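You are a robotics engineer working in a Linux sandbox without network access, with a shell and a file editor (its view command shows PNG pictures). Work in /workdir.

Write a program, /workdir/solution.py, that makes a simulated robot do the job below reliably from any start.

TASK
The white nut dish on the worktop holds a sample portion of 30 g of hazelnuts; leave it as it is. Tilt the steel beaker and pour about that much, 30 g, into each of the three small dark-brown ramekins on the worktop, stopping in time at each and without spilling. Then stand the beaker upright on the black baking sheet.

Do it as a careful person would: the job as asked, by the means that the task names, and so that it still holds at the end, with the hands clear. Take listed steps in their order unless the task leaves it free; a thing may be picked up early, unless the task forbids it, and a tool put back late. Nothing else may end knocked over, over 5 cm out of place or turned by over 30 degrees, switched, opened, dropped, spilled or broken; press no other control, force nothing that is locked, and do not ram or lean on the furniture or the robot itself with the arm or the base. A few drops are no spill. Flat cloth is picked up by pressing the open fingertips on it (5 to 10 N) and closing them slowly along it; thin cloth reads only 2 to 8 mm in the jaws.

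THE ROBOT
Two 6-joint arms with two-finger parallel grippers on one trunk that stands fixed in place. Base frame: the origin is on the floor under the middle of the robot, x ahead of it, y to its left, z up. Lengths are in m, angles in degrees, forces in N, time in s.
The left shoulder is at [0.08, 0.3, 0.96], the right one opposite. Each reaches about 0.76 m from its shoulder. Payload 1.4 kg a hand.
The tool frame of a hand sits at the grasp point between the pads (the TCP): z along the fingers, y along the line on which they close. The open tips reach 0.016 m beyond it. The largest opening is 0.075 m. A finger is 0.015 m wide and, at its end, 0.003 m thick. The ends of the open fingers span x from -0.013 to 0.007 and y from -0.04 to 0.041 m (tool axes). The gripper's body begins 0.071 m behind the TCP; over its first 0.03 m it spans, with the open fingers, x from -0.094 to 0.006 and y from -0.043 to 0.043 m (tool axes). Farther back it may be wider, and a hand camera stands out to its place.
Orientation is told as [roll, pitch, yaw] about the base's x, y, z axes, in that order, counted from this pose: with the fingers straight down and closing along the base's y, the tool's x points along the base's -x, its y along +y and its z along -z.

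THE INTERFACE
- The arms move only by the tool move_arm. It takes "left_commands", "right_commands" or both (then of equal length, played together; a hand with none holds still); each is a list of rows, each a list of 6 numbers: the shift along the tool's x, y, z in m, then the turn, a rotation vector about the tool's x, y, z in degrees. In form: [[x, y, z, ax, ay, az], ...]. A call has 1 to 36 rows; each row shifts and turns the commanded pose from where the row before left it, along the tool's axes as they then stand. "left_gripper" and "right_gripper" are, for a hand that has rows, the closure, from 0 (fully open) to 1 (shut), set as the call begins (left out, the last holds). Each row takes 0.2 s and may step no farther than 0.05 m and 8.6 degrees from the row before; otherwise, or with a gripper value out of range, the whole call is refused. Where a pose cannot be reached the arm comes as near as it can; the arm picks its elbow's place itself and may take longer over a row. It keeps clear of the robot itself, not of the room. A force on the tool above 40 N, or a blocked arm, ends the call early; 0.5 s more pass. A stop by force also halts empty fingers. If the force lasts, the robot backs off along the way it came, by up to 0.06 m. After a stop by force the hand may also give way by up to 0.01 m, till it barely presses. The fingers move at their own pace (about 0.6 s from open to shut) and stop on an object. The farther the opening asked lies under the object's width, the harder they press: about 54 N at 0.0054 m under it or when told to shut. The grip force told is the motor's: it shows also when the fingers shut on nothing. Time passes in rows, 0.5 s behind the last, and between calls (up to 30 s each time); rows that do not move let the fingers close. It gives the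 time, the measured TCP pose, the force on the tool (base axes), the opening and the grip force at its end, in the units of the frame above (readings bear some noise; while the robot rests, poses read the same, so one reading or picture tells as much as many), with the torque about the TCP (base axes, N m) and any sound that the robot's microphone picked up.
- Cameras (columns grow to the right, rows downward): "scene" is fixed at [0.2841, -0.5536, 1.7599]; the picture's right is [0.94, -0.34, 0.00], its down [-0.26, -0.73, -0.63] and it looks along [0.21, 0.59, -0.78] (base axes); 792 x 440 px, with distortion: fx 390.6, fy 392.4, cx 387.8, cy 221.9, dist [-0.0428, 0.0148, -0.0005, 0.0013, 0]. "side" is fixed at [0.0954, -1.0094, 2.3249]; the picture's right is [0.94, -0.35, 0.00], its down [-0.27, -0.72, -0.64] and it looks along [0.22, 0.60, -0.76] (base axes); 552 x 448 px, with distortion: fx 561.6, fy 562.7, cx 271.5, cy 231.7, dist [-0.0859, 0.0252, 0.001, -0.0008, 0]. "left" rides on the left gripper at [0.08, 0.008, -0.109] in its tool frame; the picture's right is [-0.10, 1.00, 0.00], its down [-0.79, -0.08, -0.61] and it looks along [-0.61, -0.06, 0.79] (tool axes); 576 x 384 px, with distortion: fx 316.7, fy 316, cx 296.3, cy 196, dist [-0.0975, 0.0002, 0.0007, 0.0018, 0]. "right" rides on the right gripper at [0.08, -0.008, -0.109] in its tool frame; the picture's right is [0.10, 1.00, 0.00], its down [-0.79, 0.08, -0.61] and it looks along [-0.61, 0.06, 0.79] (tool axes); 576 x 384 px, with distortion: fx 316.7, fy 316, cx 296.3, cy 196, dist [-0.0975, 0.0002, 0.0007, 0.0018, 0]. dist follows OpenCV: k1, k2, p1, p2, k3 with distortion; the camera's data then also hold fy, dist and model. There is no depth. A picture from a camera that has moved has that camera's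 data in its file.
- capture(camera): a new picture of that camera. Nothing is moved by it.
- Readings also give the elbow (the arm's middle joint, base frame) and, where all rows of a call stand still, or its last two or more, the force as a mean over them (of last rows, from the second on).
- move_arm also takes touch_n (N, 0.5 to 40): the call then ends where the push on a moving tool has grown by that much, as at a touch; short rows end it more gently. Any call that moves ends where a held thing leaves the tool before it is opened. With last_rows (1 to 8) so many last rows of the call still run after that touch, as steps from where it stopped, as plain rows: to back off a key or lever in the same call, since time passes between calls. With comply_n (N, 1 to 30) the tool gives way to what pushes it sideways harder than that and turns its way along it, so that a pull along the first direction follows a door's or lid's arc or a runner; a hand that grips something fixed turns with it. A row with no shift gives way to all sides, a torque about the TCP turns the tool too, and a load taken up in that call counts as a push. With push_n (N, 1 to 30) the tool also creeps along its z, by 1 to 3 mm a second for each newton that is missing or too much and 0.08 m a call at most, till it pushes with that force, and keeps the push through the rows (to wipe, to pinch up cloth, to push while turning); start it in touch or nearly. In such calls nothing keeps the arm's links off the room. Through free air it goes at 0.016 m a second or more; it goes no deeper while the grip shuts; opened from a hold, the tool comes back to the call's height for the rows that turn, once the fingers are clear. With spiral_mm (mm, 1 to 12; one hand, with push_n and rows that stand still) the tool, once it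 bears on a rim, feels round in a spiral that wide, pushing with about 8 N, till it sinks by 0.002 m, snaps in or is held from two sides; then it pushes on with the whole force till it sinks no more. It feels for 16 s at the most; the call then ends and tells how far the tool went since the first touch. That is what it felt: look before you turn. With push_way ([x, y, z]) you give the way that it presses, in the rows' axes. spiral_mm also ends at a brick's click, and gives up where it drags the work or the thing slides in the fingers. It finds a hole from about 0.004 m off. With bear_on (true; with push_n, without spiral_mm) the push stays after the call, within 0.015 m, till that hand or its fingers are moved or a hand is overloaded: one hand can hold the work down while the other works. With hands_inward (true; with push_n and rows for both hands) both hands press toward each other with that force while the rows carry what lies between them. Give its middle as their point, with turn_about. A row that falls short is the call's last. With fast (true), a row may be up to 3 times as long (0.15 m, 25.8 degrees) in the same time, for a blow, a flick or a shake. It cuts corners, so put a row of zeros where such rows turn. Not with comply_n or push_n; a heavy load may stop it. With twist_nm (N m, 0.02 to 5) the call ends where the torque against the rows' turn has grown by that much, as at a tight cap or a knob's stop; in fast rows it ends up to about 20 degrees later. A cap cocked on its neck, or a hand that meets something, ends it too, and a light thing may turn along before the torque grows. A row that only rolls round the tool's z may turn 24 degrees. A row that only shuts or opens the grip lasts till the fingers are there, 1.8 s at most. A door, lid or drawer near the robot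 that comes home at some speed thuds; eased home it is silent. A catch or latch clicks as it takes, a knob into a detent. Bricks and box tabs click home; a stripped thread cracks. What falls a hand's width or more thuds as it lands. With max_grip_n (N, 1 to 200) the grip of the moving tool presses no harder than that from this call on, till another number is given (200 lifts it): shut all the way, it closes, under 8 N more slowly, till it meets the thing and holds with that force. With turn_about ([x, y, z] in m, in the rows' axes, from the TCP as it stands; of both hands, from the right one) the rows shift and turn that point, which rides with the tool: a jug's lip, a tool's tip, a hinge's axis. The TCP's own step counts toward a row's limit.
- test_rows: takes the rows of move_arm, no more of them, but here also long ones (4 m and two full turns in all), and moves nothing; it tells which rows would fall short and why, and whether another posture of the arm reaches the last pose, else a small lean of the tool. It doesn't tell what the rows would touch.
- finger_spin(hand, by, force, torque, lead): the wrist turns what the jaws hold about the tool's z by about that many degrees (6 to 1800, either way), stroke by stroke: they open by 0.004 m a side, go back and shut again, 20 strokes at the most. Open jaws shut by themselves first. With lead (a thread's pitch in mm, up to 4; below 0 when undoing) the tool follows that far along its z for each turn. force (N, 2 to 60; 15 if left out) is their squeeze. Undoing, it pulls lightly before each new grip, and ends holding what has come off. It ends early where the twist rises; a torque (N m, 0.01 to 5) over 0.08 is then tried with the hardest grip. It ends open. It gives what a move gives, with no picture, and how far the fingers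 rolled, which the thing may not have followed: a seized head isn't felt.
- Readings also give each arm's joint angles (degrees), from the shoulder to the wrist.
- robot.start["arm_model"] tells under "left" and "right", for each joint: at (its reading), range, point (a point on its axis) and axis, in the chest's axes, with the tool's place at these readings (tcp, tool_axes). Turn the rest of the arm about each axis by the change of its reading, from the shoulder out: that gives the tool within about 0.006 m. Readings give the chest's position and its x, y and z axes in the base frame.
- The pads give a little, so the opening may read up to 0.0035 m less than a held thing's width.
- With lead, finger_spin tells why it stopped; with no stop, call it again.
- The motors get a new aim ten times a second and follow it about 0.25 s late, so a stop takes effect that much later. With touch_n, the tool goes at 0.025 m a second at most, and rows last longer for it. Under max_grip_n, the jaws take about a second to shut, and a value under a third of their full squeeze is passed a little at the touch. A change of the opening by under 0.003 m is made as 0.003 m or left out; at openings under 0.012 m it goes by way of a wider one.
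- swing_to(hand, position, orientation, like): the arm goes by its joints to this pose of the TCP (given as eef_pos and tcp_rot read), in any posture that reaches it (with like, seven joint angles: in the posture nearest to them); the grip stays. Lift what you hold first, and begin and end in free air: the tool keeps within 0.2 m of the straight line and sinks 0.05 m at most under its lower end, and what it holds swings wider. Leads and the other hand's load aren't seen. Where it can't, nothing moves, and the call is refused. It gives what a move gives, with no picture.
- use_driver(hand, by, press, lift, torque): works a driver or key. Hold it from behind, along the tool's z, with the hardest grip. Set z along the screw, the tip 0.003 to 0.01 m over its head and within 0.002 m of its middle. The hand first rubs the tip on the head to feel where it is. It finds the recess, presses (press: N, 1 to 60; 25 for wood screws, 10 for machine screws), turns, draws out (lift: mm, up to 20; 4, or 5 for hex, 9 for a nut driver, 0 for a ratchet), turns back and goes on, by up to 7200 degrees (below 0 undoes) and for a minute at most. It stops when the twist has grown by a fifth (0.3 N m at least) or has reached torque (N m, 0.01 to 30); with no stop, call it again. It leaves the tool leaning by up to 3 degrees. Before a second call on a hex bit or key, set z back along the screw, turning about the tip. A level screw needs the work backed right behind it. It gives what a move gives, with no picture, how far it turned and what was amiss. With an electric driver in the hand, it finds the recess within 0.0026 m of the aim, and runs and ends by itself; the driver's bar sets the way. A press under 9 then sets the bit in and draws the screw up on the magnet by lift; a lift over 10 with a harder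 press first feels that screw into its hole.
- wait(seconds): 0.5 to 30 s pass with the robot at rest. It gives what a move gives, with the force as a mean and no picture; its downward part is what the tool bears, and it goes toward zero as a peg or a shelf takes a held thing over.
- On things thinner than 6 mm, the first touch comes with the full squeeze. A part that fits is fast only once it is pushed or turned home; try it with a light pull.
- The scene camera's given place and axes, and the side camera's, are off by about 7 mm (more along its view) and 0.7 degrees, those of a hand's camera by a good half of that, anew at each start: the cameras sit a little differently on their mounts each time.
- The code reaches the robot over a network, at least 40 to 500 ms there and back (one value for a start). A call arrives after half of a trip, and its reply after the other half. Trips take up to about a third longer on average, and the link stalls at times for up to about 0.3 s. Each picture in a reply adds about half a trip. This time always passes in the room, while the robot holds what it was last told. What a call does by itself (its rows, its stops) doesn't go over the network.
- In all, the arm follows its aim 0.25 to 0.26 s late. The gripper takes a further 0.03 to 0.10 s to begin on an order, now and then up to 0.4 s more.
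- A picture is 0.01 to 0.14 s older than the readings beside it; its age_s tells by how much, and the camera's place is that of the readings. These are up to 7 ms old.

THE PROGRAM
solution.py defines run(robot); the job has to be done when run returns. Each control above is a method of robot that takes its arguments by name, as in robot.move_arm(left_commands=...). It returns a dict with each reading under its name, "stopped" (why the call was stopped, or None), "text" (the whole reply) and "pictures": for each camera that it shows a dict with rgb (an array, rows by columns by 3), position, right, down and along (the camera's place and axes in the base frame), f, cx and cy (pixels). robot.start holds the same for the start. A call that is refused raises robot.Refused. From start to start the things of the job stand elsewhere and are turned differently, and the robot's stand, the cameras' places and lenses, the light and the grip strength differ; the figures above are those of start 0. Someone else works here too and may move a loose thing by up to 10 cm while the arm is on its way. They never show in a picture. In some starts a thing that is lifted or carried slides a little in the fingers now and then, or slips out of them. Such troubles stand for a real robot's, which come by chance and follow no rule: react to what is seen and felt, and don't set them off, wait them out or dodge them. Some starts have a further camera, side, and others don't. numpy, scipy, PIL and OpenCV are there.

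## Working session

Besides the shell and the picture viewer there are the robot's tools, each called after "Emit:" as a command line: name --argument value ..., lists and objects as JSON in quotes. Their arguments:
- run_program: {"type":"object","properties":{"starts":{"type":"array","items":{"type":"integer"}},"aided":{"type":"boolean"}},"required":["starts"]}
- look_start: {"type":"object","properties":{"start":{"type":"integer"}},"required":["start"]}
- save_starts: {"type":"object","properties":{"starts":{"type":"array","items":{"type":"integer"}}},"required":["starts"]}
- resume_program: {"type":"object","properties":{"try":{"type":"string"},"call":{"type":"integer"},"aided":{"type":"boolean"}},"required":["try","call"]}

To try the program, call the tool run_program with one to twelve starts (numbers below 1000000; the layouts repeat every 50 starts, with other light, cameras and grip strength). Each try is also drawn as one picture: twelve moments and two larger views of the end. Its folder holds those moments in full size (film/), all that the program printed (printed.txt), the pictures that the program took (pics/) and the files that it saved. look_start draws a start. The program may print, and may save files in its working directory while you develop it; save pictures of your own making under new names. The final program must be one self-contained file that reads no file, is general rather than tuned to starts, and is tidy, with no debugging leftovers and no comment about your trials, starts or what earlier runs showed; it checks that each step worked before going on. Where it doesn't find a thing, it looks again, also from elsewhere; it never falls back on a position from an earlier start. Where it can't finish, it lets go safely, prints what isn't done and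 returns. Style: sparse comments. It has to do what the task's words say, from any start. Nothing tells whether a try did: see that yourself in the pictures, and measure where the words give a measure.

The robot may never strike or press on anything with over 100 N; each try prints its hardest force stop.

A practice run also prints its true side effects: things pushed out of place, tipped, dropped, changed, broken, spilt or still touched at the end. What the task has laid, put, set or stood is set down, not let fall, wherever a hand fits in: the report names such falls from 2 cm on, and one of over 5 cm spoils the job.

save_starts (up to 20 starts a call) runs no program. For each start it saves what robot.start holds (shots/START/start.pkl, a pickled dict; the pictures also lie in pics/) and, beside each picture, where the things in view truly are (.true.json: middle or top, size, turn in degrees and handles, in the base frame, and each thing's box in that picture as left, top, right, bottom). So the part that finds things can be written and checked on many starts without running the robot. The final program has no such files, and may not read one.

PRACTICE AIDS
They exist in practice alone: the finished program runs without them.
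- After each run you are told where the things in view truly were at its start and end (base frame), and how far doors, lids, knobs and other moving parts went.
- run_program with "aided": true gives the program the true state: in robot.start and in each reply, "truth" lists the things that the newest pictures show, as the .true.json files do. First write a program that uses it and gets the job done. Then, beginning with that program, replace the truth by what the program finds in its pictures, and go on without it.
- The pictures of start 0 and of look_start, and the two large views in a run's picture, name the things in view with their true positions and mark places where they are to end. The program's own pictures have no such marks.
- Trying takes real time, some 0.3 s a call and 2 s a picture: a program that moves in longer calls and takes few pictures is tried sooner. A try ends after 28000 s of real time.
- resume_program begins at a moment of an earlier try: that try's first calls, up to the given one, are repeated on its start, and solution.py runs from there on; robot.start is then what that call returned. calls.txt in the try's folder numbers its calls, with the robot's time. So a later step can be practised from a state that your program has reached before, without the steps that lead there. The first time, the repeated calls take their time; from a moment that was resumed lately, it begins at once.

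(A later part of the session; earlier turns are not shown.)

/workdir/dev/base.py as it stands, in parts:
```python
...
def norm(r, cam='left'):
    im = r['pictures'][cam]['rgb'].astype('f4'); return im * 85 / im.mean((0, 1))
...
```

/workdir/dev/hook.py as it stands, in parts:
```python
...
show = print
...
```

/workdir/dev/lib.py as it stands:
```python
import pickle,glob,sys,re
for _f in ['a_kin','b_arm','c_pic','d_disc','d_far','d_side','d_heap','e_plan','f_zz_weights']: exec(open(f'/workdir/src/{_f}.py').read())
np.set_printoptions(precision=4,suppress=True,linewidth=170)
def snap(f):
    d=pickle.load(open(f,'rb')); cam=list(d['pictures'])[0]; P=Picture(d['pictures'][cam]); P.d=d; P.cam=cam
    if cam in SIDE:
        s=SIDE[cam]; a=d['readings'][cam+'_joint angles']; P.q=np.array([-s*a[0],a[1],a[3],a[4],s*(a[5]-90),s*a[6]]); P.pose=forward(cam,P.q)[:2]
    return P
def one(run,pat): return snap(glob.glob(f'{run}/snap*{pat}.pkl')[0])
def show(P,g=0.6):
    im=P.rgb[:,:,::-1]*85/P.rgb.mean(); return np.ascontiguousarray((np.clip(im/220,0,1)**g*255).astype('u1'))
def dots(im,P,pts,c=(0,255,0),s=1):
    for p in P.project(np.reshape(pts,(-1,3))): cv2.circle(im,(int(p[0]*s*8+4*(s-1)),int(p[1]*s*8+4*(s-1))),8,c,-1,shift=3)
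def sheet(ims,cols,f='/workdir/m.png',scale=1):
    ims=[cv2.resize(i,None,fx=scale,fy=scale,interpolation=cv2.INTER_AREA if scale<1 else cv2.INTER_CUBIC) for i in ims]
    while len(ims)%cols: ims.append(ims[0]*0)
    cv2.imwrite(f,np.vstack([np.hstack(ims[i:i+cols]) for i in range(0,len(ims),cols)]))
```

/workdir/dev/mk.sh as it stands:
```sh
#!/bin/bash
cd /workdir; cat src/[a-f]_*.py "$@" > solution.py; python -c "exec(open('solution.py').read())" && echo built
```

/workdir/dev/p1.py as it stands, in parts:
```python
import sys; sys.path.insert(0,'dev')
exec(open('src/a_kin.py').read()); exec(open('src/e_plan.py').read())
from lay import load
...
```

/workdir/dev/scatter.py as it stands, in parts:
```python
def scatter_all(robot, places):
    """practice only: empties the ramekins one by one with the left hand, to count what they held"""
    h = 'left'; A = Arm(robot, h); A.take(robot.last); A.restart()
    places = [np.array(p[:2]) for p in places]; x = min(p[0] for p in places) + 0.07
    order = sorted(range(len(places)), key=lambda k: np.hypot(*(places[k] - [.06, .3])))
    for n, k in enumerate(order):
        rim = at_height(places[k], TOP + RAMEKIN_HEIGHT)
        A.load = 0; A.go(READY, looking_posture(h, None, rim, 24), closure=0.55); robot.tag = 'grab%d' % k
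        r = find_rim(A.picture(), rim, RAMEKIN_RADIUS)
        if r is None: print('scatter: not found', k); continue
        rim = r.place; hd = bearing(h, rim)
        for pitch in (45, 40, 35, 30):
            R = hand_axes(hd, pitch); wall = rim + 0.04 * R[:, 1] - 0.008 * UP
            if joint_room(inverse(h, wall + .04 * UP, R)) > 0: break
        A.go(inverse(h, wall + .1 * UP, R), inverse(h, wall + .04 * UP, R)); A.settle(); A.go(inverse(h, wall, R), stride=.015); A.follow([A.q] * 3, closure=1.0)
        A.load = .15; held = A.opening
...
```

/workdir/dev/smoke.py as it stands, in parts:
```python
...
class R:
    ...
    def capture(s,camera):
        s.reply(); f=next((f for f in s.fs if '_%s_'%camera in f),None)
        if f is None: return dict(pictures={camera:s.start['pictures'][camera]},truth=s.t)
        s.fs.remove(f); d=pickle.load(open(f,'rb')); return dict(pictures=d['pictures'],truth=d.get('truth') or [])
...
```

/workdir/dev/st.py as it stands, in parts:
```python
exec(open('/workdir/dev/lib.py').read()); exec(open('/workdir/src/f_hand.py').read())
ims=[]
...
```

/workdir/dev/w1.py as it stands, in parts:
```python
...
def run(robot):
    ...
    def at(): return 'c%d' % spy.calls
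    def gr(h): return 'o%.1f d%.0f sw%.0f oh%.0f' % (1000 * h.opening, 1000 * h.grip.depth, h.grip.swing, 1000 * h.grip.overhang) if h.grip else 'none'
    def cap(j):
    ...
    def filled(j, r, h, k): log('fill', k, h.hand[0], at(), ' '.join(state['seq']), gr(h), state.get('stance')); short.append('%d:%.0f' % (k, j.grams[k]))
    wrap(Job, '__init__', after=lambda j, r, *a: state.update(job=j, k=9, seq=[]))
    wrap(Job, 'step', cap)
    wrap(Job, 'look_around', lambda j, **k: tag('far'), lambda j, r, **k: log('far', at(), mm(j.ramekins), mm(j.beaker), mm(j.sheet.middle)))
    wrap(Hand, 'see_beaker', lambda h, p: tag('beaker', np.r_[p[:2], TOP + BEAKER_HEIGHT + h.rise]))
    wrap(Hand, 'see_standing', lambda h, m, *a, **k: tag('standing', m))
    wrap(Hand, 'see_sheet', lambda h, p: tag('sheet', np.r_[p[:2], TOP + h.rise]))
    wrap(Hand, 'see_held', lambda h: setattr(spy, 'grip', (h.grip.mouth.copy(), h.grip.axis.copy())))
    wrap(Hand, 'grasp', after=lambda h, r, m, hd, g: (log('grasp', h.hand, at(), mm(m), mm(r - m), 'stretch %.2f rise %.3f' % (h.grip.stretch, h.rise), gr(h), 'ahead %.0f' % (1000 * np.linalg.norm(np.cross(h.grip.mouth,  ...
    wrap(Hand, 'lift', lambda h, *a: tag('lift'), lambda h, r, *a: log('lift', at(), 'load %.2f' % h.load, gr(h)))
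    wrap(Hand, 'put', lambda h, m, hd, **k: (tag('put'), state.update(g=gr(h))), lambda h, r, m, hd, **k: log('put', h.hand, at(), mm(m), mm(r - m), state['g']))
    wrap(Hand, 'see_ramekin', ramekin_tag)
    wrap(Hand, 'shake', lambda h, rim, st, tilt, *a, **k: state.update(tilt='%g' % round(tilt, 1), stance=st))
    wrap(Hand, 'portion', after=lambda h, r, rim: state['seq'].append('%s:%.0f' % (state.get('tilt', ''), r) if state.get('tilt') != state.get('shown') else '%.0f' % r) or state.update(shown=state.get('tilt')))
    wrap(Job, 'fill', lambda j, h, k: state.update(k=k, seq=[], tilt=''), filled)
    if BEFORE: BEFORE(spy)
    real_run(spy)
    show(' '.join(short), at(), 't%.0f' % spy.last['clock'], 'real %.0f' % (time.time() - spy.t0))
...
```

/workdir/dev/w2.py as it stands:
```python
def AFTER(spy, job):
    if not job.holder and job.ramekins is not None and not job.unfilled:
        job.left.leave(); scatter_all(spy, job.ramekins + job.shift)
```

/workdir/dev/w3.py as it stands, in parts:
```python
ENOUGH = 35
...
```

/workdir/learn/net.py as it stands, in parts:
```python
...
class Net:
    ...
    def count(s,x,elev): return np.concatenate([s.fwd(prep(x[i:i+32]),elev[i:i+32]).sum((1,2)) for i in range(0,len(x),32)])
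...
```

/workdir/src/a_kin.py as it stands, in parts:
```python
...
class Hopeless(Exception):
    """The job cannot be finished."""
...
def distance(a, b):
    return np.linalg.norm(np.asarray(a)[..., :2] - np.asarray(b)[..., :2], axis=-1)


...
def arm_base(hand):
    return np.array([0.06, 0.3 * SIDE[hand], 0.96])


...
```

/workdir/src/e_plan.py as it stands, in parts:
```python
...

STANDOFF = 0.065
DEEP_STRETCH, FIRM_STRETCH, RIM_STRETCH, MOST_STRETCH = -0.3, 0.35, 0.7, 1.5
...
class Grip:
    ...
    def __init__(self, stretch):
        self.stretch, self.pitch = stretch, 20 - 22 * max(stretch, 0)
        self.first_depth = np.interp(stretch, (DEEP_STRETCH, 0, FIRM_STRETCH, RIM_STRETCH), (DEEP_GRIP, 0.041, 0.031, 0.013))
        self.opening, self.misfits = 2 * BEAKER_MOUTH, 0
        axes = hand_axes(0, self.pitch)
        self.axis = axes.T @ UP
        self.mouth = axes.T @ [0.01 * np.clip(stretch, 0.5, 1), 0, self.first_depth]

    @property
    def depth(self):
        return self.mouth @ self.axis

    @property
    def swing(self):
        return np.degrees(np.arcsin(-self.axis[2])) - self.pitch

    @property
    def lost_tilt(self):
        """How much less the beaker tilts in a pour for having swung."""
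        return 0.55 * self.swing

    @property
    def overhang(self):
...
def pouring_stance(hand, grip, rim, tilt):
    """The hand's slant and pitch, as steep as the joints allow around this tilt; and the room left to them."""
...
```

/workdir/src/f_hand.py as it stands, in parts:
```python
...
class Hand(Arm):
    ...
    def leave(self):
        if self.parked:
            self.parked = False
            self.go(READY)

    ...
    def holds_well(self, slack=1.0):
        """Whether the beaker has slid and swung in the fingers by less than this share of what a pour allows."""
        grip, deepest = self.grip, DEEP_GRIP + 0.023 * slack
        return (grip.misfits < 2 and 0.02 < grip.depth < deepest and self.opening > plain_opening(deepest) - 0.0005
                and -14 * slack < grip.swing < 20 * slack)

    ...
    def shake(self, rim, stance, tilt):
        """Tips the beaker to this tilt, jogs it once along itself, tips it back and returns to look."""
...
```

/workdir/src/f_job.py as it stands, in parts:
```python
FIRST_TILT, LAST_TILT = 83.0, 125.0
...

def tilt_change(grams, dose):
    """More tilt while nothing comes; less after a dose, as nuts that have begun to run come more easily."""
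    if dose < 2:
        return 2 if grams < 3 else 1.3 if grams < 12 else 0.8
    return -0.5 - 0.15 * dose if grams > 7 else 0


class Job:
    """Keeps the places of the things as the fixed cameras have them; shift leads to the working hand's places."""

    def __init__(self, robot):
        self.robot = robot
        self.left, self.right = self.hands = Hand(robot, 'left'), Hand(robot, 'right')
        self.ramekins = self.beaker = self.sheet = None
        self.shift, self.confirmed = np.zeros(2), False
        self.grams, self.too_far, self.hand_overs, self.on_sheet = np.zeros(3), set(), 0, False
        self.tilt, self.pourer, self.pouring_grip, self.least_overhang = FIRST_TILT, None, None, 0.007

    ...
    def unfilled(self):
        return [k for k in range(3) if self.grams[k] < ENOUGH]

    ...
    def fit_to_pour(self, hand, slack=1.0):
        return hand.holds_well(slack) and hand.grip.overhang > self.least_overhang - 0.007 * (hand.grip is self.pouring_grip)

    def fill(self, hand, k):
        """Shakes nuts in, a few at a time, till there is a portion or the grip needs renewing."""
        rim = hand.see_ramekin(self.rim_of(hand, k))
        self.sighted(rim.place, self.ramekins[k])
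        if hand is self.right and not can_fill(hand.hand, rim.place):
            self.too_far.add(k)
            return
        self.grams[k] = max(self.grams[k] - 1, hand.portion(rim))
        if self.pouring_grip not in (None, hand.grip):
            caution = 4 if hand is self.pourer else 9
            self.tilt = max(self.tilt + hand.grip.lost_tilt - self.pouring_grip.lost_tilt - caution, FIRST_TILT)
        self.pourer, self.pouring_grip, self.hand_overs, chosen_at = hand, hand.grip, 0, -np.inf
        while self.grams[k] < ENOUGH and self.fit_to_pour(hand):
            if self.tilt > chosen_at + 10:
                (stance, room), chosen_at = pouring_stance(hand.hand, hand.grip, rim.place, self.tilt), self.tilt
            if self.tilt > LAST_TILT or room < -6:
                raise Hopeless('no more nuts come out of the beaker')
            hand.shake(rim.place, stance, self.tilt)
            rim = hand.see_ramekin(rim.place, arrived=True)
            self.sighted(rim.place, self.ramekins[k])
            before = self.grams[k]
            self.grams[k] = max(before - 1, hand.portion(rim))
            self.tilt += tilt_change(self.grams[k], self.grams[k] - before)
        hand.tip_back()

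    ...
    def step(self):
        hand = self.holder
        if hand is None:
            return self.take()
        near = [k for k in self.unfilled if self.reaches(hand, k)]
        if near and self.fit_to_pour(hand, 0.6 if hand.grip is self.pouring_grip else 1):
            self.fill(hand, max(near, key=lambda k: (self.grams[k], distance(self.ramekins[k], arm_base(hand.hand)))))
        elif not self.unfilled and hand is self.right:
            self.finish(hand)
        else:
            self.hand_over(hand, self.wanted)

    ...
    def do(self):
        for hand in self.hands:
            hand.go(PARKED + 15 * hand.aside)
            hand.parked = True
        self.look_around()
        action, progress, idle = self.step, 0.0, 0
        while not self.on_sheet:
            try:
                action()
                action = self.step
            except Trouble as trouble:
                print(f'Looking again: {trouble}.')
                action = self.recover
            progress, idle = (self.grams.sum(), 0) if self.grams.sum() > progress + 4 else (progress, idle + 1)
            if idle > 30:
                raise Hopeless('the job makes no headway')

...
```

```bash
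cd /workdir && python - <<'E'
import re
def sub(f,a,b):
    s=open(f).read(); assert s.count(a)==1,(f,a,s.count(a)); open(f,'w').write(s.replace(a,b))
P='src/e_plan.py'; H='src/f_hand.py'; J='src/f_job.py'
sub(P,"STANDOFF = 0.065","STANDOFF = 0.069")
sub(P,"        self.mouth = axes.T @ [0.01 * np.clip(stretch, 0.5, 1), 0, self.first_depth]",
"        ahead = np.interp(stretch, (DEEP_STRETCH, -0.1, 0.5, 1), (-0.001, 0.004, 0.005, 0.01))\n        self.mouth = axes.T @ [ahead, 0, self.first_depth]")
sub(P,'''    @property
    def swing(self):''','''    @property
    def ahead(self):
        """How far the beaker's axis lies from the grasp point toward the fingertips."""
        return self.mouth @ np.cross([0, 1, 0], self.axis)

    @property
    def swing(self):''')
sub(P,"return 0.55 * self.swing","return 0.25 * self.swing")
sub(H,"                and -14 * slack < grip.swing < 20 * slack)","                and grip.ahead < 0.006 + 0.008 * slack and -14 * slack < grip.swing < 20 * slack)")
s=open(J).read()
a=s.index('def tilt_change'); b=s.index('class Job')
s=s[:a]+'''class Doser:
    """Chooses the tilt of each shake from what the shakes before it have given."""

    def __init__(self):
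        self.hand = self.grip = None
        self.tilt, self.reached, self.running = FIRST_TILT, -np.inf, False

    def begin(self, hand):
        """A new grip starts from less tilt, more so in the other hand: each has its own errors."""
        if hand.grip is not self.grip:
            caution = 4 if hand is self.hand else 9
            self.tilt = max(self.reached + hand.grip.lost_tilt - caution, FIRST_TILT)
            self.hand, self.grip, self.running = hand, hand.grip, False
            self.reached = self.tilt + caution - hand.grip.lost_tilt

    def learn(self, grams, dose):
        """More tilt while nothing comes; less after a dose, as nuts that have begun to run come more easily."""
        self.reached = max(self.reached, self.tilt - self.grip.lost_tilt)
        self.running |= dose >= 3
        if dose >= 3:
            self.tilt -= dose * np.interp(grams, (8, 20), (0, 0.28))
        elif dose < 2:
            self.tilt += np.interp(grams, (3, 12, 22) if self.running else (16, 20, 26), (2, 1.5, 0.8))


'''+s[b:]
open(J,'w').write(s)
sub(J,"        self.tilt, self.pourer, self.pouring_grip, self.least_overhang = FIRST_TILT, None, None, 0.007","        self.doser, self.least_overhang = Doser(), 0.003")
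sub(J,"if self.grams[k] < ENOUGH]","if self.grams[k] < ENOUGH - 1]")
sub(J,"self.least_overhang - 0.007 * (hand.grip is self.pouring_grip)","self.least_overhang - 0.006 * (hand.grip is self.doser.grip)")
sub(J,'''        if self.pouring_grip not in (None, hand.grip):
            caution = 4 if hand is self.pourer else 9
            self.tilt = max(self.tilt + hand.grip.lost_tilt - self.pouring_grip.lost_tilt - caution, FIRST_TILT)
        self.pourer, self.pouring_grip, self.hand_overs, chosen_at = hand, hand.grip, 0, -np.inf
        while self.grams[k] < ENOUGH and self.fit_to_pour(hand):
            if self.tilt > chosen_at + 10:
                (stance, room), chosen_at = pouring_stance(hand.hand, hand.grip, rim.place, self.tilt), self.tilt
            if self.tilt > LAST_TILT or room < -6:
                raise Hopeless('no more nuts come out of the beaker')
            hand.shake(rim.place, stance, self.tilt)
''','''        self.doser.begin(hand)
        self.hand_overs, chosen_at = 0, -np.inf
        while self.grams[k] < ENOUGH and self.fit_to_pour(hand):
            tilt = self.doser.tilt
            if tilt > chosen_at + 10:
                (stance, room), chosen_at = pouring_stance(hand.hand, hand.grip, rim.place, tilt), tilt
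            if tilt > LAST_TILT or room < -6:
                raise Hopeless('no more nuts come out of the beaker')
            hand.shake(rim.place, stance, tilt)
''')
sub(J,"            self.tilt += tilt_change(self.grams[k], self.grams[k] - before)","            self.doser.learn(self.grams[k], self.grams[k] - before)")
sub(J,'''        if near and self.fit_to_pour(hand, 0.6 if hand.grip is self.pouring_grip else 1):
            self.fill(hand, max(near, key=lambda k: (self.grams[k], distance(self.ramekins[k], arm_base(hand.hand)))))
''','''        proven = hand.grip is self.doser.grip
        if near and self.fit_to_pour(hand, 0.6 if proven else 1):
            fullness = self.grams if proven else -self.grams  # the first dose of a new grip may be a large one
            self.fill(hand, max(near, key=lambda k: (fullness[k], distance(self.ramekins[k], arm_base(hand.hand)))))
''')
sub(J,'''                action = self.recover
''','''                action, idle = self.recover, idle + 2
''')
E
grep -n "reached" src/f_job.py
```

```text
12:        self.tilt, self.reached, self.running = FIRST_TILT, -np.inf, False
18:            self.tilt = max(self.reached + hand.grip.lost_tilt - caution, FIRST_TILT)
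20:            self.reached = self.tilt + caution - hand.grip.lost_tilt
24:        self.reached = max(self.reached, self.tilt - self.grip.lost_tilt)
```

```bash
cd /workdir && python - <<'E'
def sub(f,a,b):
    s=open(f).read(); assert s.count(a)==1,(f,a,s.count(a)); open(f,'w').write(s.replace(a,b))
J='src/f_job.py'
sub(J,"self.tilt, self.reached, self.running = FIRST_TILT, -np.inf, False","self.tilt, self.reached, self.running = FIRST_TILT, FIRST_TILT, False")
sub(J,'''        if hand.grip is not self.grip:
            caution = 4 if hand is self.hand else 9
            self.tilt = max(self.reached + hand.grip.lost_tilt - caution, FIRST_TILT)
            self.hand, self.grip, self.running = hand, hand.grip, False
            self.reached = self.tilt + caution - hand.grip.lost_tilt
''','''        if hand is not self.hand:
            self.reached -= 5
        if hand.grip is not self.grip:
            self.tilt, self.running = max(self.reached + hand.grip.lost_tilt - 4, FIRST_TILT), False
        self.hand, self.grip = hand, hand.grip
''')
sub('dev/w1.py',"'o%.1f d%.0f sw%.0f oh%.0f' % (1000 * h.opening, 1000 * h.grip.depth,","'o%.1f d%.0f a%.0f sw%.0f oh%.0f' % (1000 * h.opening, 1000 * h.grip.depth, 1000 * h.grip.ahead,")
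sub('dev/w1.py',", gr(h), 'ahead %.0f' % (1000 * np.linalg.norm(np.cross(h.grip.mouth, h.grip.axis))))",", gr(h))")
E
sed -n 1,30p src/f_job.py; grep -n "def looking_posture" -A3 src/e_plan.py; ls dev/w2.py learn | head -40; grep -l scatter runs/*/log.txt | head; ls runs/*/*count* | head -3
```

```text
FIRST_TILT, LAST_TILT = 83.0, 125.0
OVERVIEWS = (('right', 0.52, -0.2), ('left', 0.48, 0.2), ('right', 0.45, -0.36), ('left', 0.64, 0.16), ('right', 0.66, -0.3))


class Doser:
    """Chooses the tilt of each shake from what the shakes before it have given."""

    def __init__(self):
        self.hand = self.grip = None
        self.tilt, self.reached, self.running = FIRST_TILT, FIRST_TILT, False

    def begin(self, hand):
        """A new grip starts from less tilt, more so in the other hand: each has its own errors."""
        if hand is not self.hand:
            self.reached -= 5
        if hand.grip is not self.grip:
            self.tilt, self.running = max(self.reached + hand.grip.lost_tilt - 4, FIRST_TILT), False
        self.hand, self.grip = hand, hand.grip

    def learn(self, grams, dose):
        """More tilt while nothing comes; less after a dose, as nuts that have begun to run come more easily."""
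        self.reached = max(self.reached, self.tilt - self.grip.lost_tilt)
        self.running |= dose >= 3
        if dose >= 3:
            self.tilt -= dose * np.interp(grams, (8, 20), (0, 0.28))
        elif dose < 2:
            self.tilt += np.interp(grams, (3, 12, 22) if self.running else (16, 20, 26), (2, 1.5, 0.8))

69:def looking_postures(hand, grip, target, pitches, away, spot=BESIDE_HAND):
70-    """Postures within reach that roll the hand so that its camera looks down past the fingers; and the last one tried."""
71-    eye, camera = camera_mount(hand)
72-    sight = eye + away * unit(np.array([-SIDE[hand] * spot[0], spot[1], 1]) @ camera)
--
80:def looking_posture(hand, grip, target, away, spot=BESIDE_HAND):
81-    reached, flattest = looking_postures(hand, grip, target, range(28, 2, -2), away, spot)
82-    return reached[0] if reached else flattest
83-
dev/w2.py

learn:
P.json
a.log
a.pkl
a0.pkl
b.log
b.pkl
build.py
dose.py
empties.pkl
ev.py
fit.py
g1.log
g2.log
gen.py
heap_head.py
look.py
net.py
real.py
synth.py
train.py
x1.npy
x2.npy
y1.npz
y2.npz
zoom.py
runs/021_start21/log.txt
runs/021_start22/log.txt
runs/021_start31/log.txt
runs/017_start10/snap_043_left_count2.pkl
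runs/017_start10/snap_045_left_count1.pkl
runs/017_start14/snap_044_left_count2.pkl
```

```bash
cd /workdir && ls runs/021_start21 runs/017_start10 | grep -v snap; cat runs/021_start21/printed.txt | tail; tail -8 runs/021_start21/log.txt | cut -c1-300; cat learn/real.py | head -60; cat dev/loose.py
```

```text
runs/017_start10:
calls.txt
film
film.png
pics
printed.txt
solution.py
views.pkl

runs/021_start21:
calls.txt
film
film.png
log.txt
pics
printed.txt
solution.py
Estimated portions: 31 g, 32 g, 27 g
R R 1:32 L 2:27 L 0:31 R c218 t422 real 1419
scatter 0 the left arm was stopped: stopped in row 5 (left hand): the held thing left the tool; the commanded pose is now the measured one
scatter 2 the left arm was stopped: stopped in row 5 (left hand): the held thing left the tool; the commanded pose is now the measured one
grasp right c202 [537,-104,1048] [0,-6,10] stretch 0.00 rise 0.013 o67.6 d41 sw-0 ahead 0
lift c204 load 0.26 o66.5 d41 sw-4
put right c215 [542,-349,1058] [18,0,5] o64.6 d37 sw-2
Estimated portions: 31 g, 32 g, 27 g
   !! 226 stopped in row 5 (left hand): the held thing left the tool; the commanded pose is now the measured one
scatter 0 the left arm was stopped: stopped in row 5 (left hand): the held thing left the tool; the commanded pose is now the measured one
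   !! 235 stopped in row 5 (left hand): the held thing left the tool; the commanded pose is now the measured one
scatter 2 the left arm was stopped: stopped in row 5 (left hand): the held thing left the tool; the commanded pose is now the measured one
import glob,pickle,re,os,numpy as np,cv2
def small(v): return cv2.resize(np.nan_to_num(v['I'].astype('f4')/v['w'],nan=.1).astype('f4'),(64,64),interpolation=cv2.INTER_AREA)
def runs(pat='0'):
    return {r.split('/')[-2]:pickle.load(open(r,'rb')) for r in sorted(glob.glob(f'/workdir/runs/{pat}*/views.pkl'))}
def empties():
    out=[]
    for name,V in runs().items():
        for tag in sorted({v['tag'] for v in V if re.search('empty|E',v['tag'])}):
            W=[v for v in V if v['tag']==tag]; I=np.mean([v['I'].astype('f4')/v['w'] for v in W],0)
            if np.isnan(I[np.hypot(*np.meshgrid(*[np.linspace(-1,1,177)]*2))<.95]).any() or W[0]['q']<.85 or not .19<W[0]['dist']<.26: continue
            out.append((cv2.resize(np.nan_to_num(I,nan=.6).astype('f4'),(88,88),interpolation=cv2.INTER_AREA),W[0]['elev'],name,tag))
    return out
if __name__=='__main__':
    E=empties(); pickle.dump(E,open('/workdir/learn/empties.pkl','wb')); print(len(E))
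    X=[cv2.putText(np.ascontiguousarray((np.clip(e[0]/.8,0,1)**.6*255).astype('u1')[...,::-1]),e[2][1:3]+'_'+e[2][9:]+e[3][0],(0,10),0,.35,(255,0,0)) for e in E]
    while len(X)%17: X.append(X[0]*0)
    cv2.imwrite('/workdir/m.png',np.vstack([np.hstack(X[i:i+17]) for i in range(0,len(X),17)]))
exec(open('/workdir/dev/lib.py').read())
import os
ims=[]
for run in [r for p in sys.argv[1:] for r in sorted(glob.glob('/workdir/runs/'+p))]:
    last={}
    for f in sorted(glob.glob(run+'/snap*')):
        m=re.search(r'_(left|right)_(\d)_t',f)
        if m: last[m[2]]=f
    for k,f in sorted(last.items()):
        P=snap(f); e=P.d.get('extra'); 
        if e is None: continue
        p,A=P.pose; fw=unit(A[:,2]*[1,1,0]); u,v=np.meshgrid(np.linspace(-.085,.085,104),np.linspace(.075,-.095,104))
        im=P.sample(np.array(e)-.02*UP+v[...,None]*fw+u[...,None]*np.cross(fw,UP)); im=np.nan_to_num(im/worktop_colour(P,e))[:,:,::-1]
        im=np.ascontiguousarray((np.clip(im/1.3,0,1)**.6*255).astype('u1')); g=P.d.get('grip'); t=''
        if g is not None:
            m,a=g; uu=np.array([-a[2],0,a[0]]); q=m+.015*uu; t='%.0f'%(1000*(-.018+.63*q[2]-q[0]))
        cv2.putText(im,run[-11:].split('/')[-1].replace('_start',':')+P.cam[0],(1,9),0,.33,(0,0,255),1); cv2.putText(im,t,(80,100),0,.4,(0,255,0),1); ims.append(im)
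sheet(ims,12)
```

```bash
cd /workdir && sed -i 's/looking_posture(h, None, rim, 24)/looking_posture(h, None, rim, 0.24)/' dev/scatter.py && cat > dev/w2.py <<'E'
def AFTER(spy, job):
    if not job.holder and job.ramekins is not None and not job.unfilled and spy.calls < 150:
        spy.tag = 'end'; spy.capture(camera='scene'); show('weighing', job.grams.round(1), job.grams.sum().round(1))
        job.left.leave(); scatter_all(spy, job.ramekins + job.shift)
E
dev/mk.sh dev/hook.py dev/w1.py dev/w2.py dev/scatter.py && timeout 500 python -u dev/smoke.py 029_start33 60 | tail -5; cat /tmp/smoke/log.txt | cut -c1-250 | head
```

```text
built
smoke: enough
far c4 [[492,-139],[498,108],[668,-47]] [711,-169] [565,-360]
grasp right c21 [725,-155,1039] [-1,-5,4] stretch -0.30 rise -0.003 o63.5 d59 a-2 sw1 oh8
lift c23 load 0.05 o63.5 d53 a-9 sw-5 oh3
fill 2 r c28 :0 83:0 o63.5 d53 a-9 sw-5 oh3 (15, 23)
Looking again: the beaker is not seen standing where it was put.
far c44 [[493,-139],[496,108],[665,-50]] [711,-169] [565,-360]
Looking again: something has been moved.
far c53 [[493,-139],[496,108],[665,-50]] [711,-169] [565,-360]
Looking again: something has been moved.
```

Emit:
run_program --starts '[104,86,3,106,84,85,14,36,121,122,129,131]' --aided true

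```text
start 104: the program ran to its end; ended at 354 s after 202 calls; force stops 0; side effects: none; picture: runs/034_start104/film.png
truly, at the start (base frame, m): steel beaker middle [0.675, -0.162, 0.983], turned 36.0 degrees; ramekin middle [0.427, -0.043, 0.941], turned -33.0 degrees; ramekin middle [0.476, 0.164, 0.941], turned -169.0 degrees; ramekin middle [0.619, 0.039, 0.941], turned 24.0 degrees; small baking sheet middle [0.463, -0.284, 0.929], turned 110.0 degrees; bowl cupboard drawer middle [0.599, 0.25, 0.792], slid to 0.0 (shut 0.0, open 0.41); front right hob knob middle [0.391, 0.66, 0.805], turned to -0.0 degrees (shut 0.0, open 240.0)
truly, at the end (base frame, m): steel beaker middle [0.449, -0.292, 0.987], turned 85.0 degrees; ramekin middle [0.427, -0.043, 0.941], turned -33.0 degrees; ramekin middle [0.476, 0.164, 0.941], turned -169.0 degrees; ramekin middle [0.623, 0.051, 0.941], turned 18.0 degrees; small baking sheet middle [0.463, -0.284, 0.929], turned 110.0 degrees; front right hob knob middle [0.391, 0.66, 0.805], turned to -0.0 degrees (shut 0.0, open 240.0); bowl cupboard drawer middle [0.599, 0.25, 0.792], slid to 0.0 (shut 0.0, open 0.41); food box cupboard drawer middle [0.6, -0.265, 0.793], slid to 0.0 (shut 0.0, open 0.41)
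truly, parts that move: bowl cupboard drawer slides from 0 (shut) to 410 (open) mm: 0 at the start, 0 to 0 on the way, 0 at the end; front right hob knob turns from 0 (shut) to 240 (open) degrees: -0 at the start, -0 to -0 on the way, -0 at the end; food box cupboard drawer slides from 0 (shut) to 410 (open) mm: 0 at the start, 0 to 0 on the way, 0 at the end; switch turns from 0 (shut) to 14 (open) degrees: 0 at the start, 0 to 0 on the way, 0 at the end; lid turns from 0 (shut) to 82 (open) degrees: -0 at the start, -0 to -0 on the way, -0 at the end
R R 2:28 0:25 R R 1:33 0:27 c202 t354 real 1525

start 86: the program ran to its end; ended at 696 s after 333 calls; force stops 0; side effects: none; picture: runs/034_start86/film.png
truly, at the start (base frame, m): steel beaker middle [0.725, -0.059, 0.983], turned -136.0 degrees; ramekin middle [0.551, 0.067, 0.941], turned -151.0 degrees; ramekin middle [0.481, 0.27, 0.941], turned 106.0 degrees; ramekin middle [0.678, 0.152, 0.941], turned -175.0 degrees; small baking sheet middle [0.563, -0.31, 0.93], turned -102.0 degrees; bowl cupboard drawer middle [0.649, 0.3, 0.792], slid to 0.0 (shut 0.0, open 0.41); food box cupboard drawer middle [0.65, -0.215, 0.793], slid to 0.0 (shut 0.0, open 0.41)
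truly, at the end (base frame, m): steel beaker middle [0.582, -0.312, 0.988], turned 157.0 degrees; ramekin middle [0.551, 0.067, 0.941], turned -151.0 degrees; ramekin middle [0.481, 0.27, 0.941], turned 106.0 degrees; ramekin middle [0.678, 0.152, 0.941], turned -175.0 degrees; small baking sheet middle [0.563, -0.31, 0.93], turned -102.0 degrees
truly, parts that move: bowl cupboard drawer slides from 0 (shut) to 410 (open) mm: 0 at the start, 0 to 0 on the way, 0 at the end; food box cupboard drawer slides from 0 (shut) to 410 (open) mm: 0 at the start, 0 to 0 on the way, 0 at the end; switch turns from 0 (shut) to 14 (open) degrees: 0 at the start, 0 to 0 on the way, 0 at the end; lid turns from 0 (shut) to 82 (open) degrees: -0 at the start, -0 to -0 on the way, -0 at the end
R R 0:17 L 2:3 L L 1:0 L 1:33 0:29 L 2:29 R c333 t696 real 2596

start 3: the program ran to its end; ended at 661 s after 301 calls; force stops 0; side effects: none; picture: runs/034_start3/film.png
truly, at the start (base frame, m): steel beaker middle [0.581, -0.151, 0.983], turned 46.0 degrees; ramekin middle [0.47, -0.025, 0.941], turned -176.0 degrees; ramekin middle [0.523, 0.204, 0.941], turned 3.0 degrees; ramekin middle [0.617, 0.026, 0.941], turned -174.0 degrees; small baking sheet middle [0.563, -0.347, 0.93], turned 94.0 degrees; food box cupboard drawer middle [0.6, -0.265, 0.793], slid to 0.0 (shut 0.0, open 0.41); bowl cupboard drawer middle [0.599, 0.25, 0.792], slid to 0.0 (shut 0.0, open 0.41)
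truly, at the end (base frame, m): steel beaker middle [0.58, -0.346, 0.988], turned 25.0 degrees; ramekin middle [0.47, -0.025, 0.941], turned -176.0 degrees; ramekin middle [0.523, 0.204, 0.941], turned 3.0 degrees; ramekin middle [0.617, 0.026, 0.941], turned -175.0 degrees; small baking sheet middle [0.563, -0.347, 0.93], turned 94.0 degrees; food box cupboard drawer middle [0.6, -0.265, 0.793], slid to 0.0 (shut 0.0, open 0.41); bowl cupboard drawer middle [0.599, 0.25, 0.792], slid to 0.0 (shut 0.0, open 0.41)
truly, parts that move: food box cupboard drawer slides from 0 (shut) to 410 (open) mm: 0 at the start, 0 to 0 on the way, 0 at the end; bowl cupboard drawer slides from 0 (shut) to 410 (open) mm: 0 at the start, 0 to 0 on the way, 0 at the end; lid turns from 0 (shut) to 82 (open) degrees: -0 at the start, -0 to -0 on the way, -0 at the end; switch turns from 0 (shut) to 14 (open) degrees: 0 at the start, 0 to 0 on the way, 0 at the end; lid turns from 0 (shut) to 82 (open) degrees: -0 at the start, -0 to -0 on the way, -0 at the end
R 0:28 R 2:0 R 1:25 R 2:0 R 2:28 R 1:31 c301 t660 real 2485

start 106: the program ran to its end; ended at 488 s after 264 calls; force stops 0; side effects: none; picture: runs/034_start106/film.png
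truly, at the start (base frame, m): steel beaker middle [0.609, -0.034, 0.983], turned -12.0 degrees; ramekin middle [0.464, 0.008, 0.941], turned 52.0 degrees; ramekin middle [0.427, 0.244, 0.941], turned 16.0 degrees; ramekin middle [0.631, 0.121, 0.941], turned -6.0 degrees; small baking sheet middle [0.466, -0.279, 0.929], turned 0.0 degrees; bowl cupboard drawer middle [0.599, 0.25, 0.792], slid to 0.0 (shut 0.0, open 0.41); front right hob knob middle [0.391, 0.66, 0.805], turned to -0.0 degrees (shut 0.0, open 240.0)
truly, at the end (base frame, m): steel beaker middle [0.477, -0.279, 0.987], turned -21.0 degrees; ramekin middle [0.464, 0.008, 0.941], turned 52.0 degrees; ramekin middle [0.427, 0.244, 0.941], turned 16.0 degrees; ramekin middle [0.631, 0.121, 0.941], turned -6.0 degrees; small baking sheet middle [0.466, -0.279, 0.929], turned 0.0 degrees; front right hob knob middle [0.391, 0.66, 0.805], turned to -0.0 degrees (shut 0.0, open 240.0); food box cupboard drawer middle [0.6, -0.265, 0.793], slid to 0.0 (shut 0.0, open 0.41); bowl cupboard drawer middle [0.599, 0.25, 0.792], slid to 0.0 (shut 0.0, open 0.41)
truly, parts that move: bowl cupboard drawer slides from 0 (shut) to 410 (open) mm: 0 at the start, 0 to 0 on the way, 0 at the end; front right hob knob turns from 0 (shut) to 240 (open) degrees: -0 at the start, -0 to -0 on the way, -0 at the end; food box cupboard drawer slides from 0 (shut) to 410 (open) mm: 0 at the start, 0 to 0 on the way, 0 at the end; switch turns from 0 (shut) to 14 (open) degrees: 0 at the start, 0 to 0 on the way, 0 at the end; lid turns from 0 (shut) to 82 (open) degrees: -0 at the start, -0 to -0 on the way, -0 at the end; lid turns from 0 (shut) to 82 (open) degrees: -0 at the start, -0 to -0 on the way, -0 at the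 end
R 1:27 R 0:12 R L 2:29 0:12 R 0:31 c264 t488 real 2170

start 84: the program ran to its end; ended at 418 s after 180 calls; force stops 0; side effects: ramekin tipped; ramekin tipped; ramekin on the floor; ramekin on the floor; ramekin broken; spilled 86 ml or g; picture: runs/034_start84/film.png
truly, at the start (base frame, m): steel beaker middle [0.74, -0.139, 0.983], turned -125.0 degrees; ramekin middle [0.474, -0.023, 0.941], turned 69.0 degrees; ramekin middle [0.481, 0.16, 0.941], turned -162.0 degrees; ramekin middle [0.626, 0.048, 0.941], turned 34.0 degrees; small baking sheet middle [0.644, -0.377, 0.93], turned -2.0 degrees; food box cupboard drawer middle [0.65, -0.265, 0.793], slid to 0.0 (shut 0.0, open 0.41); bowl cupboard drawer middle [0.649, 0.25, 0.792], slid to 0.0 (shut 0.0, open 0.41)
truly, at the end (base frame, m): steel beaker middle [0.658, -0.384, 0.988], turned -153.0 degrees; ramekin middle [-0.194, 0.664, 0.026], turned 78.0 degrees; ramekin middle [110.054, 8.502, -59.98], turned -55.0 degrees; ramekin middle [-0.035, 0.63, 0.026], turned 70.0 degrees; small baking sheet middle [0.644, -0.377, 0.93], turned -2.0 degrees; bowl cupboard drawer middle [0.649, 0.25, 0.792], slid to 0.0 (shut 0.0, open 0.41); nut dish middle [0.81, 0.08, 0.943], turned 0.0 degrees
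truly, parts that move: food box cupboard drawer slides from 0 (shut) to 410 (open) mm: 0 at the start, 0 to 0 on the way, 0 at the end; bowl cupboard drawer slides from 0 (shut) to 410 (open) mm: 0 at the start, 0 to 0 on the way, 0 at the end; switch turns from 0 (shut) to 14 (open) degrees: 0 at the start, 0 to 0 on the way, 0 at the end; lid turns from 0 (shut) to 82 (open) degrees: -0 at the start, -0 to -0 on the way, -0 at the end; front right hob knob turns from 0 (shut) to 240 (open) degrees: -0 at the start, -0 to -0 on the way, -0 at the end; back right hob knob turns from 0 (shut) to 240 (open) degrees: -0 at the start, -0 to -0 on the way, -0 at the end
R 2:32 0:29 1:30 c131 t278 real 1217
weighing [29.5 29.6 32.1] 91.2

start 85: the program ran to its end; ended at 370 s after 184 calls; force stops 0; side effects: none; picture: runs/034_start85/film.png
truly, at the start (base frame, m): steel beaker middle [0.72, -0.077, 0.983], turned -23.0 degrees; ramekin middle [0.51, -0.014, 0.941], turned 87.0 degrees; ramekin middle [0.519, 0.211, 0.941], turned -54.0 degrees; ramekin middle [0.679, 0.107, 0.941], turned -156.0 degrees; small baking sheet middle [0.624, -0.342, 0.929], turned -11.0 degrees; food box cupboard drawer middle [0.7, -0.265, 0.793], slid to 0.0 (shut 0.0, open 0.41); bowl cupboard drawer middle [0.699, 0.25, 0.792], slid to 0.0 (shut 0.0, open 0.41)
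truly, at the end (base frame, m): steel beaker middle [0.641, -0.337, 0.987], turned -42.0 degrees; ramekin middle [0.51, -0.014, 0.941], turned 87.0 degrees; ramekin middle [0.519, 0.211, 0.941], turned -54.0 degrees; ramekin middle [0.679, 0.107, 0.941], turned -155.0 degrees; small baking sheet middle [0.624, -0.342, 0.929], turned -11.0 degrees; front right hob knob middle [0.491, 0.66, 0.805], turned to -0.0 degrees (shut 0.0, open 240.0)
truly, parts that move: food box cupboard drawer slides from 0 (shut) to 410 (open) mm: 0 at the start, 0 to 0 on the way, 0 at the end; bowl cupboard drawer slides from 0 (shut) to 410 (open) mm: 0 at the start, 0 to 0 on the way, 0 at the end; front right hob knob turns from 0 (shut) to 240 (open) degrees: -0 at the start, -0 to -0 on the way, -0 at the end; switch turns from 0 (shut) to 14 (open) degrees: 0 at the start, 0 to 0 on the way, 0 at the end; lid turns from 0 (shut) to 82 (open) degrees: -0 at the start, -0 to -0 on the way, -0 at the end
R 0:30 1:29 L 2:27 R c184 t370 real 1635

start 14: the program ran to its end; ended at 406 s after 195 calls; force stops 0; side effects: ramekin broken; ramekin broken; ramekin broken; spilled 71 ml or g; something was spilt; picture: runs/034_start14/film.png
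truly, at the start (base frame, m): steel beaker middle [0.65, -0.1, 0.983], turned 0.0 degrees; ramekin middle [0.518, -0.042, 0.941], turned 32.0 degrees; ramekin middle [0.513, 0.174, 0.941], turned -81.0 degrees; ramekin middle [0.657, 0.015, 0.941], turned 132.0 degrees; small baking sheet middle [0.584, -0.299, 0.93], turned -46.0 degrees; bowl cupboard drawer middle [0.649, 0.3, 0.792], slid to 0.0 (shut 0.0, open 0.41); food box cupboard drawer middle [0.65, -0.215, 0.793], slid to 0.0 (shut 0.0, open 0.41)
truly, at the end (base frame, m): steel beaker middle [0.599, -0.309, 0.988], turned 18.0 degrees; ramekin middle [109.056, 8.551, -59.98], turned 164.0 degrees; ramekin middle [110.055, 8.553, -59.978], turned 33.0 degrees; ramekin middle [111.054, 8.556, -59.981], turned -105.0 degrees; small baking sheet middle [0.584, -0.299, 0.93], turned -46.0 degrees; bowl cupboard drawer middle [0.649, 0.3, 0.792], slid to 0.0 (shut 0.0, open 0.41); nut dish middle [0.81, 0.13, 0.943], turned 0.0 degrees
truly, parts that move: bowl cupboard drawer slides from 0 (shut) to 410 (open) mm: 0 at the start, 0 to 0 on the way, 0 at the end; food box cupboard drawer slides from 0 (shut) to 410 (open) mm: 0 at the start, 0 to 0 on the way, 0 at the end; switch turns from 0 (shut) to 14 (open) degrees: 0 at the start, 0 to 0 on the way, 0 at the end; lid turns from 0 (shut) to 82 (open) degrees: -0 at the start, -0 to -0 on the way, -0 at the end; lid turns from 0 (shut) to 82 (open) degrees: -0 at the start, -0 to -0 on the way, -0 at the end
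R 2:29 0:29 1:28 c147 t273 real 1344
weighing [29.2 28.5 28.6] 86.4

start 36: the program ran to its end; ended at 339 s after 172 calls; force stops 0; side effects: none; picture: runs/034_start36/film.png
truly, at the start (base frame, m): steel beaker middle [0.725, -0.059, 0.983], turned -136.0 degrees; ramekin middle [0.551, 0.067, 0.941], turned -151.0 degrees; ramekin middle [0.481, 0.27, 0.941], turned 106.0 degrees; ramekin middle [0.678, 0.152, 0.941], turned -175.0 degrees; small baking sheet middle [0.563, -0.31, 0.93], turned -102.0 degrees; bowl cupboard drawer middle [0.649, 0.3, 0.792], slid to 0.0 (shut 0.0, open 0.41); food box cupboard drawer middle [0.65, -0.215, 0.793], slid to 0.0 (shut 0.0, open 0.41)
truly, at the end (base frame, m): steel beaker middle [0.569, -0.302, 0.988], turned -167.0 degrees; ramekin middle [0.551, 0.067, 0.941], turned -151.0 degrees; ramekin middle [0.481, 0.27, 0.941], turned 106.0 degrees; ramekin middle [0.678, 0.152, 0.941], turned -175.0 degrees; small baking sheet middle [0.563, -0.31, 0.93], turned -102.0 degrees
truly, parts that move: bowl cupboard drawer slides from 0 (shut) to 410 (open) mm: 0 at the start, 0 to 0 on the way, 0 at the end; food box cupboard drawer slides from 0 (shut) to 410 (open) mm: 0 at the start, 0 to 0 on the way, 0 at the end; switch turns from 0 (shut) to 14 (open) degrees: 0 at the start, 0 to 0 on the way, 0 at the end; lid turns from 0 (shut) to 82 (open) degrees: -0 at the start, -0 to -0 on the way, -0 at the end
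R 1:35 0:29 L 2:28 R c172 t338 real 1542

start 121: the program ran to its end; ended at 546 s after 277 calls; force stops 0; side effects: none; picture: runs/034_start121/film.png
truly, at the start (base frame, m): steel beaker middle [0.758, -0.144, 0.983], turned 140.0 degrees; ramekin middle [0.626, -0.015, 0.941], turned -178.0 degrees; ramekin middle [0.613, 0.236, 0.941], turned -99.0 degrees; ramekin middle [0.658, 0.12, 0.941], turned -96.0 degrees; small baking sheet middle [0.532, -0.347, 0.929], turned -6.0 degrees; food box cupboard drawer middle [0.65, -0.265, 0.793], slid to 0.0 (shut 0.0, open 0.41); bowl cupboard drawer middle [0.649, 0.25, 0.792], slid to 0.0 (shut 0.0, open 0.41); front right hob knob middle [0.441, 0.66, 0.805], turned to -0.0 degrees (shut 0.0, open 240.0)
truly, at the end (base frame, m): steel beaker middle [0.548, -0.347, 0.987], turned 105.0 degrees; ramekin middle [0.626, -0.015, 0.941], turned -178.0 degrees; ramekin middle [0.613, 0.236, 0.941], turned -99.0 degrees; ramekin middle [0.657, 0.12, 0.941], turned -95.0 degrees; small baking sheet middle [0.532, -0.347, 0.929], turned -6.0 degrees; front right hob knob middle [0.441, 0.66, 0.805], turned to -0.0 degrees (shut 0.0, open 240.0)
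truly, parts that move: food box cupboard drawer slides from 0 (shut) to 410 (open) mm: 0 at the start, 0 to 0 on the way, 0 at the end; bowl cupboard drawer slides from 0 (shut) to 410 (open) mm: 0 at the start, 0 to 0 on the way, 0 at the end; front right hob knob turns from 0 (shut) to 240 (open) degrees: -0 at the start, -0 to -0 on the way, -0 at the end; switch turns from 0 (shut) to 14 (open) degrees: 0 at the start, 0 to 0 on the way, 0 at the end; lid turns from 0 (shut) to 82 (open) degrees: -0 at the start, -0 to -0 on the way, -0 at the end
R L L 0:18 L 2:28 0:29 1:16 L 1:30 R c277 t546 real 2249

start 122: the program ran to its end; ended at 326 s after 173 calls; force stops 0; side effects: none; picture: runs/034_start122/film.png
truly, at the start (base frame, m): steel beaker middle [0.681, -0.069, 0.983], turned -28.0 degrees; ramekin middle [0.485, 0.091, 0.941], turned 23.0 degrees; ramekin middle [0.503, 0.297, 0.941], turned 80.0 degrees; ramekin middle [0.621, 0.154, 0.941], turned -120.0 degrees; small baking sheet middle [0.614, -0.307, 0.929], turned -177.0 degrees; bowl cupboard drawer middle [0.599, 0.3, 0.792], slid to 0.0 (shut 0.0, open 0.41); food box cupboard drawer middle [0.6, -0.215, 0.793], slid to 0.0 (shut 0.0, open 0.41)
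truly, at the end (base frame, m): steel beaker middle [0.627, -0.299, 0.987], turned -48.0 degrees; ramekin middle [0.485, 0.091, 0.941], turned 23.0 degrees; ramekin middle [0.503, 0.297, 0.941], turned 79.0 degrees; ramekin middle [0.621, 0.154, 0.941], turned -120.0 degrees; small baking sheet middle [0.614, -0.307, 0.929], turned -177.0 degrees; bowl cupboard drawer middle [0.599, 0.3, 0.792], slid to 0.0 (shut 0.0, open 0.41); food box cupboard drawer middle [0.6, -0.215, 0.793], slid to 0.0 (shut 0.0, open 0.41)
truly, parts that move: bowl cupboard drawer slides from 0 (shut) to 410 (open) mm: 0 at the start, 0 to 0 on the way, 0 at the end; food box cupboard drawer slides from 0 (shut) to 410 (open) mm: 0 at the start, 0 to 0 on the way, 0 at the end; switch turns from 0 (shut) to 14 (open) degrees: 0 at the start, 0 to 0 on the way, 0 at the end; lid turns from 0 (shut) to 82 (open) degrees: -0 at the start, -0 to -0 on the way, -0 at the end
R 1:28 L 2:31 0:30 R c173 t326 real 1485

start 129: the program ran to its end; ended at 587 s after 347 calls; force stops 0; side effects: none; picture: runs/034_start129/film.png
truly, at the start (base frame, m): steel beaker middle [0.613, -0.208, 0.983], turned 23.0 degrees; ramekin middle [0.567, -0.076, 0.941], turned 12.0 degrees; ramekin middle [0.56, 0.126, 0.941], turned 90.0 degrees; ramekin middle [0.688, 0.061, 0.941], turned 92.0 degrees; small baking sheet middle [0.59, -0.414, 0.929], turned 2.0 degrees; front right hob knob middle [0.441, 0.61, 0.805], turned to -0.0 degrees (shut 0.0, open 240.0); food box cupboard drawer middle [0.65, -0.315, 0.793], slid to 0.0 (shut 0.0, open 0.41); bowl cupboard drawer middle [0.649, 0.2, 0.792], slid to 0.0 (shut 0.0, open 0.41); back right hob knob middle [0.441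, 0.685, 0.805], turned to -0.0 degrees (shut 0.0, open 240.0)
truly, at the end (base frame, m): steel beaker middle [0.631, -0.429, 0.987], turned 8.0 degrees; ramekin middle [0.567, -0.076, 0.941], turned 12.0 degrees; ramekin middle [0.56, 0.126, 0.941], turned 90.0 degrees; ramekin middle [0.682, 0.043, 0.941], turned 72.0 degrees; small baking sheet middle [0.59, -0.414, 0.929], turned 2.0 degrees; front right hob knob middle [0.441, 0.61, 0.805], turned to -0.0 degrees (shut 0.0, open 240.0); back right hob knob middle [0.441, 0.685, 0.805], turned to -0.0 degrees (shut 0.0, open 240.0)
truly, parts that move: front right hob knob turns from 0 (shut) to 240 (open) degrees: -0 at the start, -0 to -0 on the way, -0 at the end; food box cupboard drawer slides from 0 (shut) to 410 (open) mm: 0 at the start, 0 to 0 on the way, 0 at the end; bowl cupboard drawer slides from 0 (shut) to 410 (open) mm: 0 at the start, 0 to 0 on the way, 0 at the end; back right hob knob turns from 0 (shut) to 240 (open) degrees: -0 at the start, -0 to -0 on the way, -0 at the end; switch turns from 0 (shut) to 14 (open) degrees: 0 at the start, 0 to 0 on the way, 0 at the end; lid turns from 0 (shut) to 82 (open) degrees: -0 at the start, -0 to -0 on the way, -0 at the end
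R R R 2:0 0:0 L L L 2:29 0:33 1:27 R R c347 t587 real 2398

start 131: the program ran to its end; ended at 327 s after 193 calls; force stops 0; side effects: none; picture: runs/034_start131/film.png
truly, at the start (base frame, m): steel beaker middle [0.761, -0.003, 0.983], turned 165.0 degrees; ramekin middle [0.562, 0.078, 0.941], turned 176.0 degrees; ramekin middle [0.583, 0.246, 0.941], turned 104.0 degrees; ramekin middle [0.709, 0.163, 0.941], turned -75.0 degrees; small baking sheet middle [0.664, -0.249, 0.929], turned -52.0 degrees; bowl cupboard drawer middle [0.749, 0.3, 0.792], slid to 0.0 (shut 0.0, open 0.41); food box cupboard drawer middle [0.75, -0.215, 0.793], slid to 0.0 (shut 0.0, open 0.41)
truly, at the end (base frame, m): steel beaker middle [0.673, -0.241, 0.987], turned 178.0 degrees; ramekin middle [0.562, 0.078, 0.941], turned 176.0 degrees; ramekin middle [0.583, 0.246, 0.941], turned 104.0 degrees; ramekin middle [0.709, 0.163, 0.941], turned -75.0 degrees; small baking sheet middle [0.664, -0.249, 0.929], turned -52.0 degrees
truly, parts that move: bowl cupboard drawer slides from 0 (shut) to 410 (open) mm: 0 at the start, 0 to 0 on the way, 0 at the end; food box cupboard drawer slides from 0 (shut) to 410 (open) mm: 0 at the start, 0 to 0 on the way, 0 at the end; switch turns from 0 (shut) to 14 (open) degrees: 0 at the start, 0 to 0 on the way, 0 at the end; lid turns from 0 (shut) to 82 (open) degrees: -0 at the start, -0 to -0 on the way, -0 at the end
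R R 1:28 L 2:31 0:29 R c193 t327 real 1482
```

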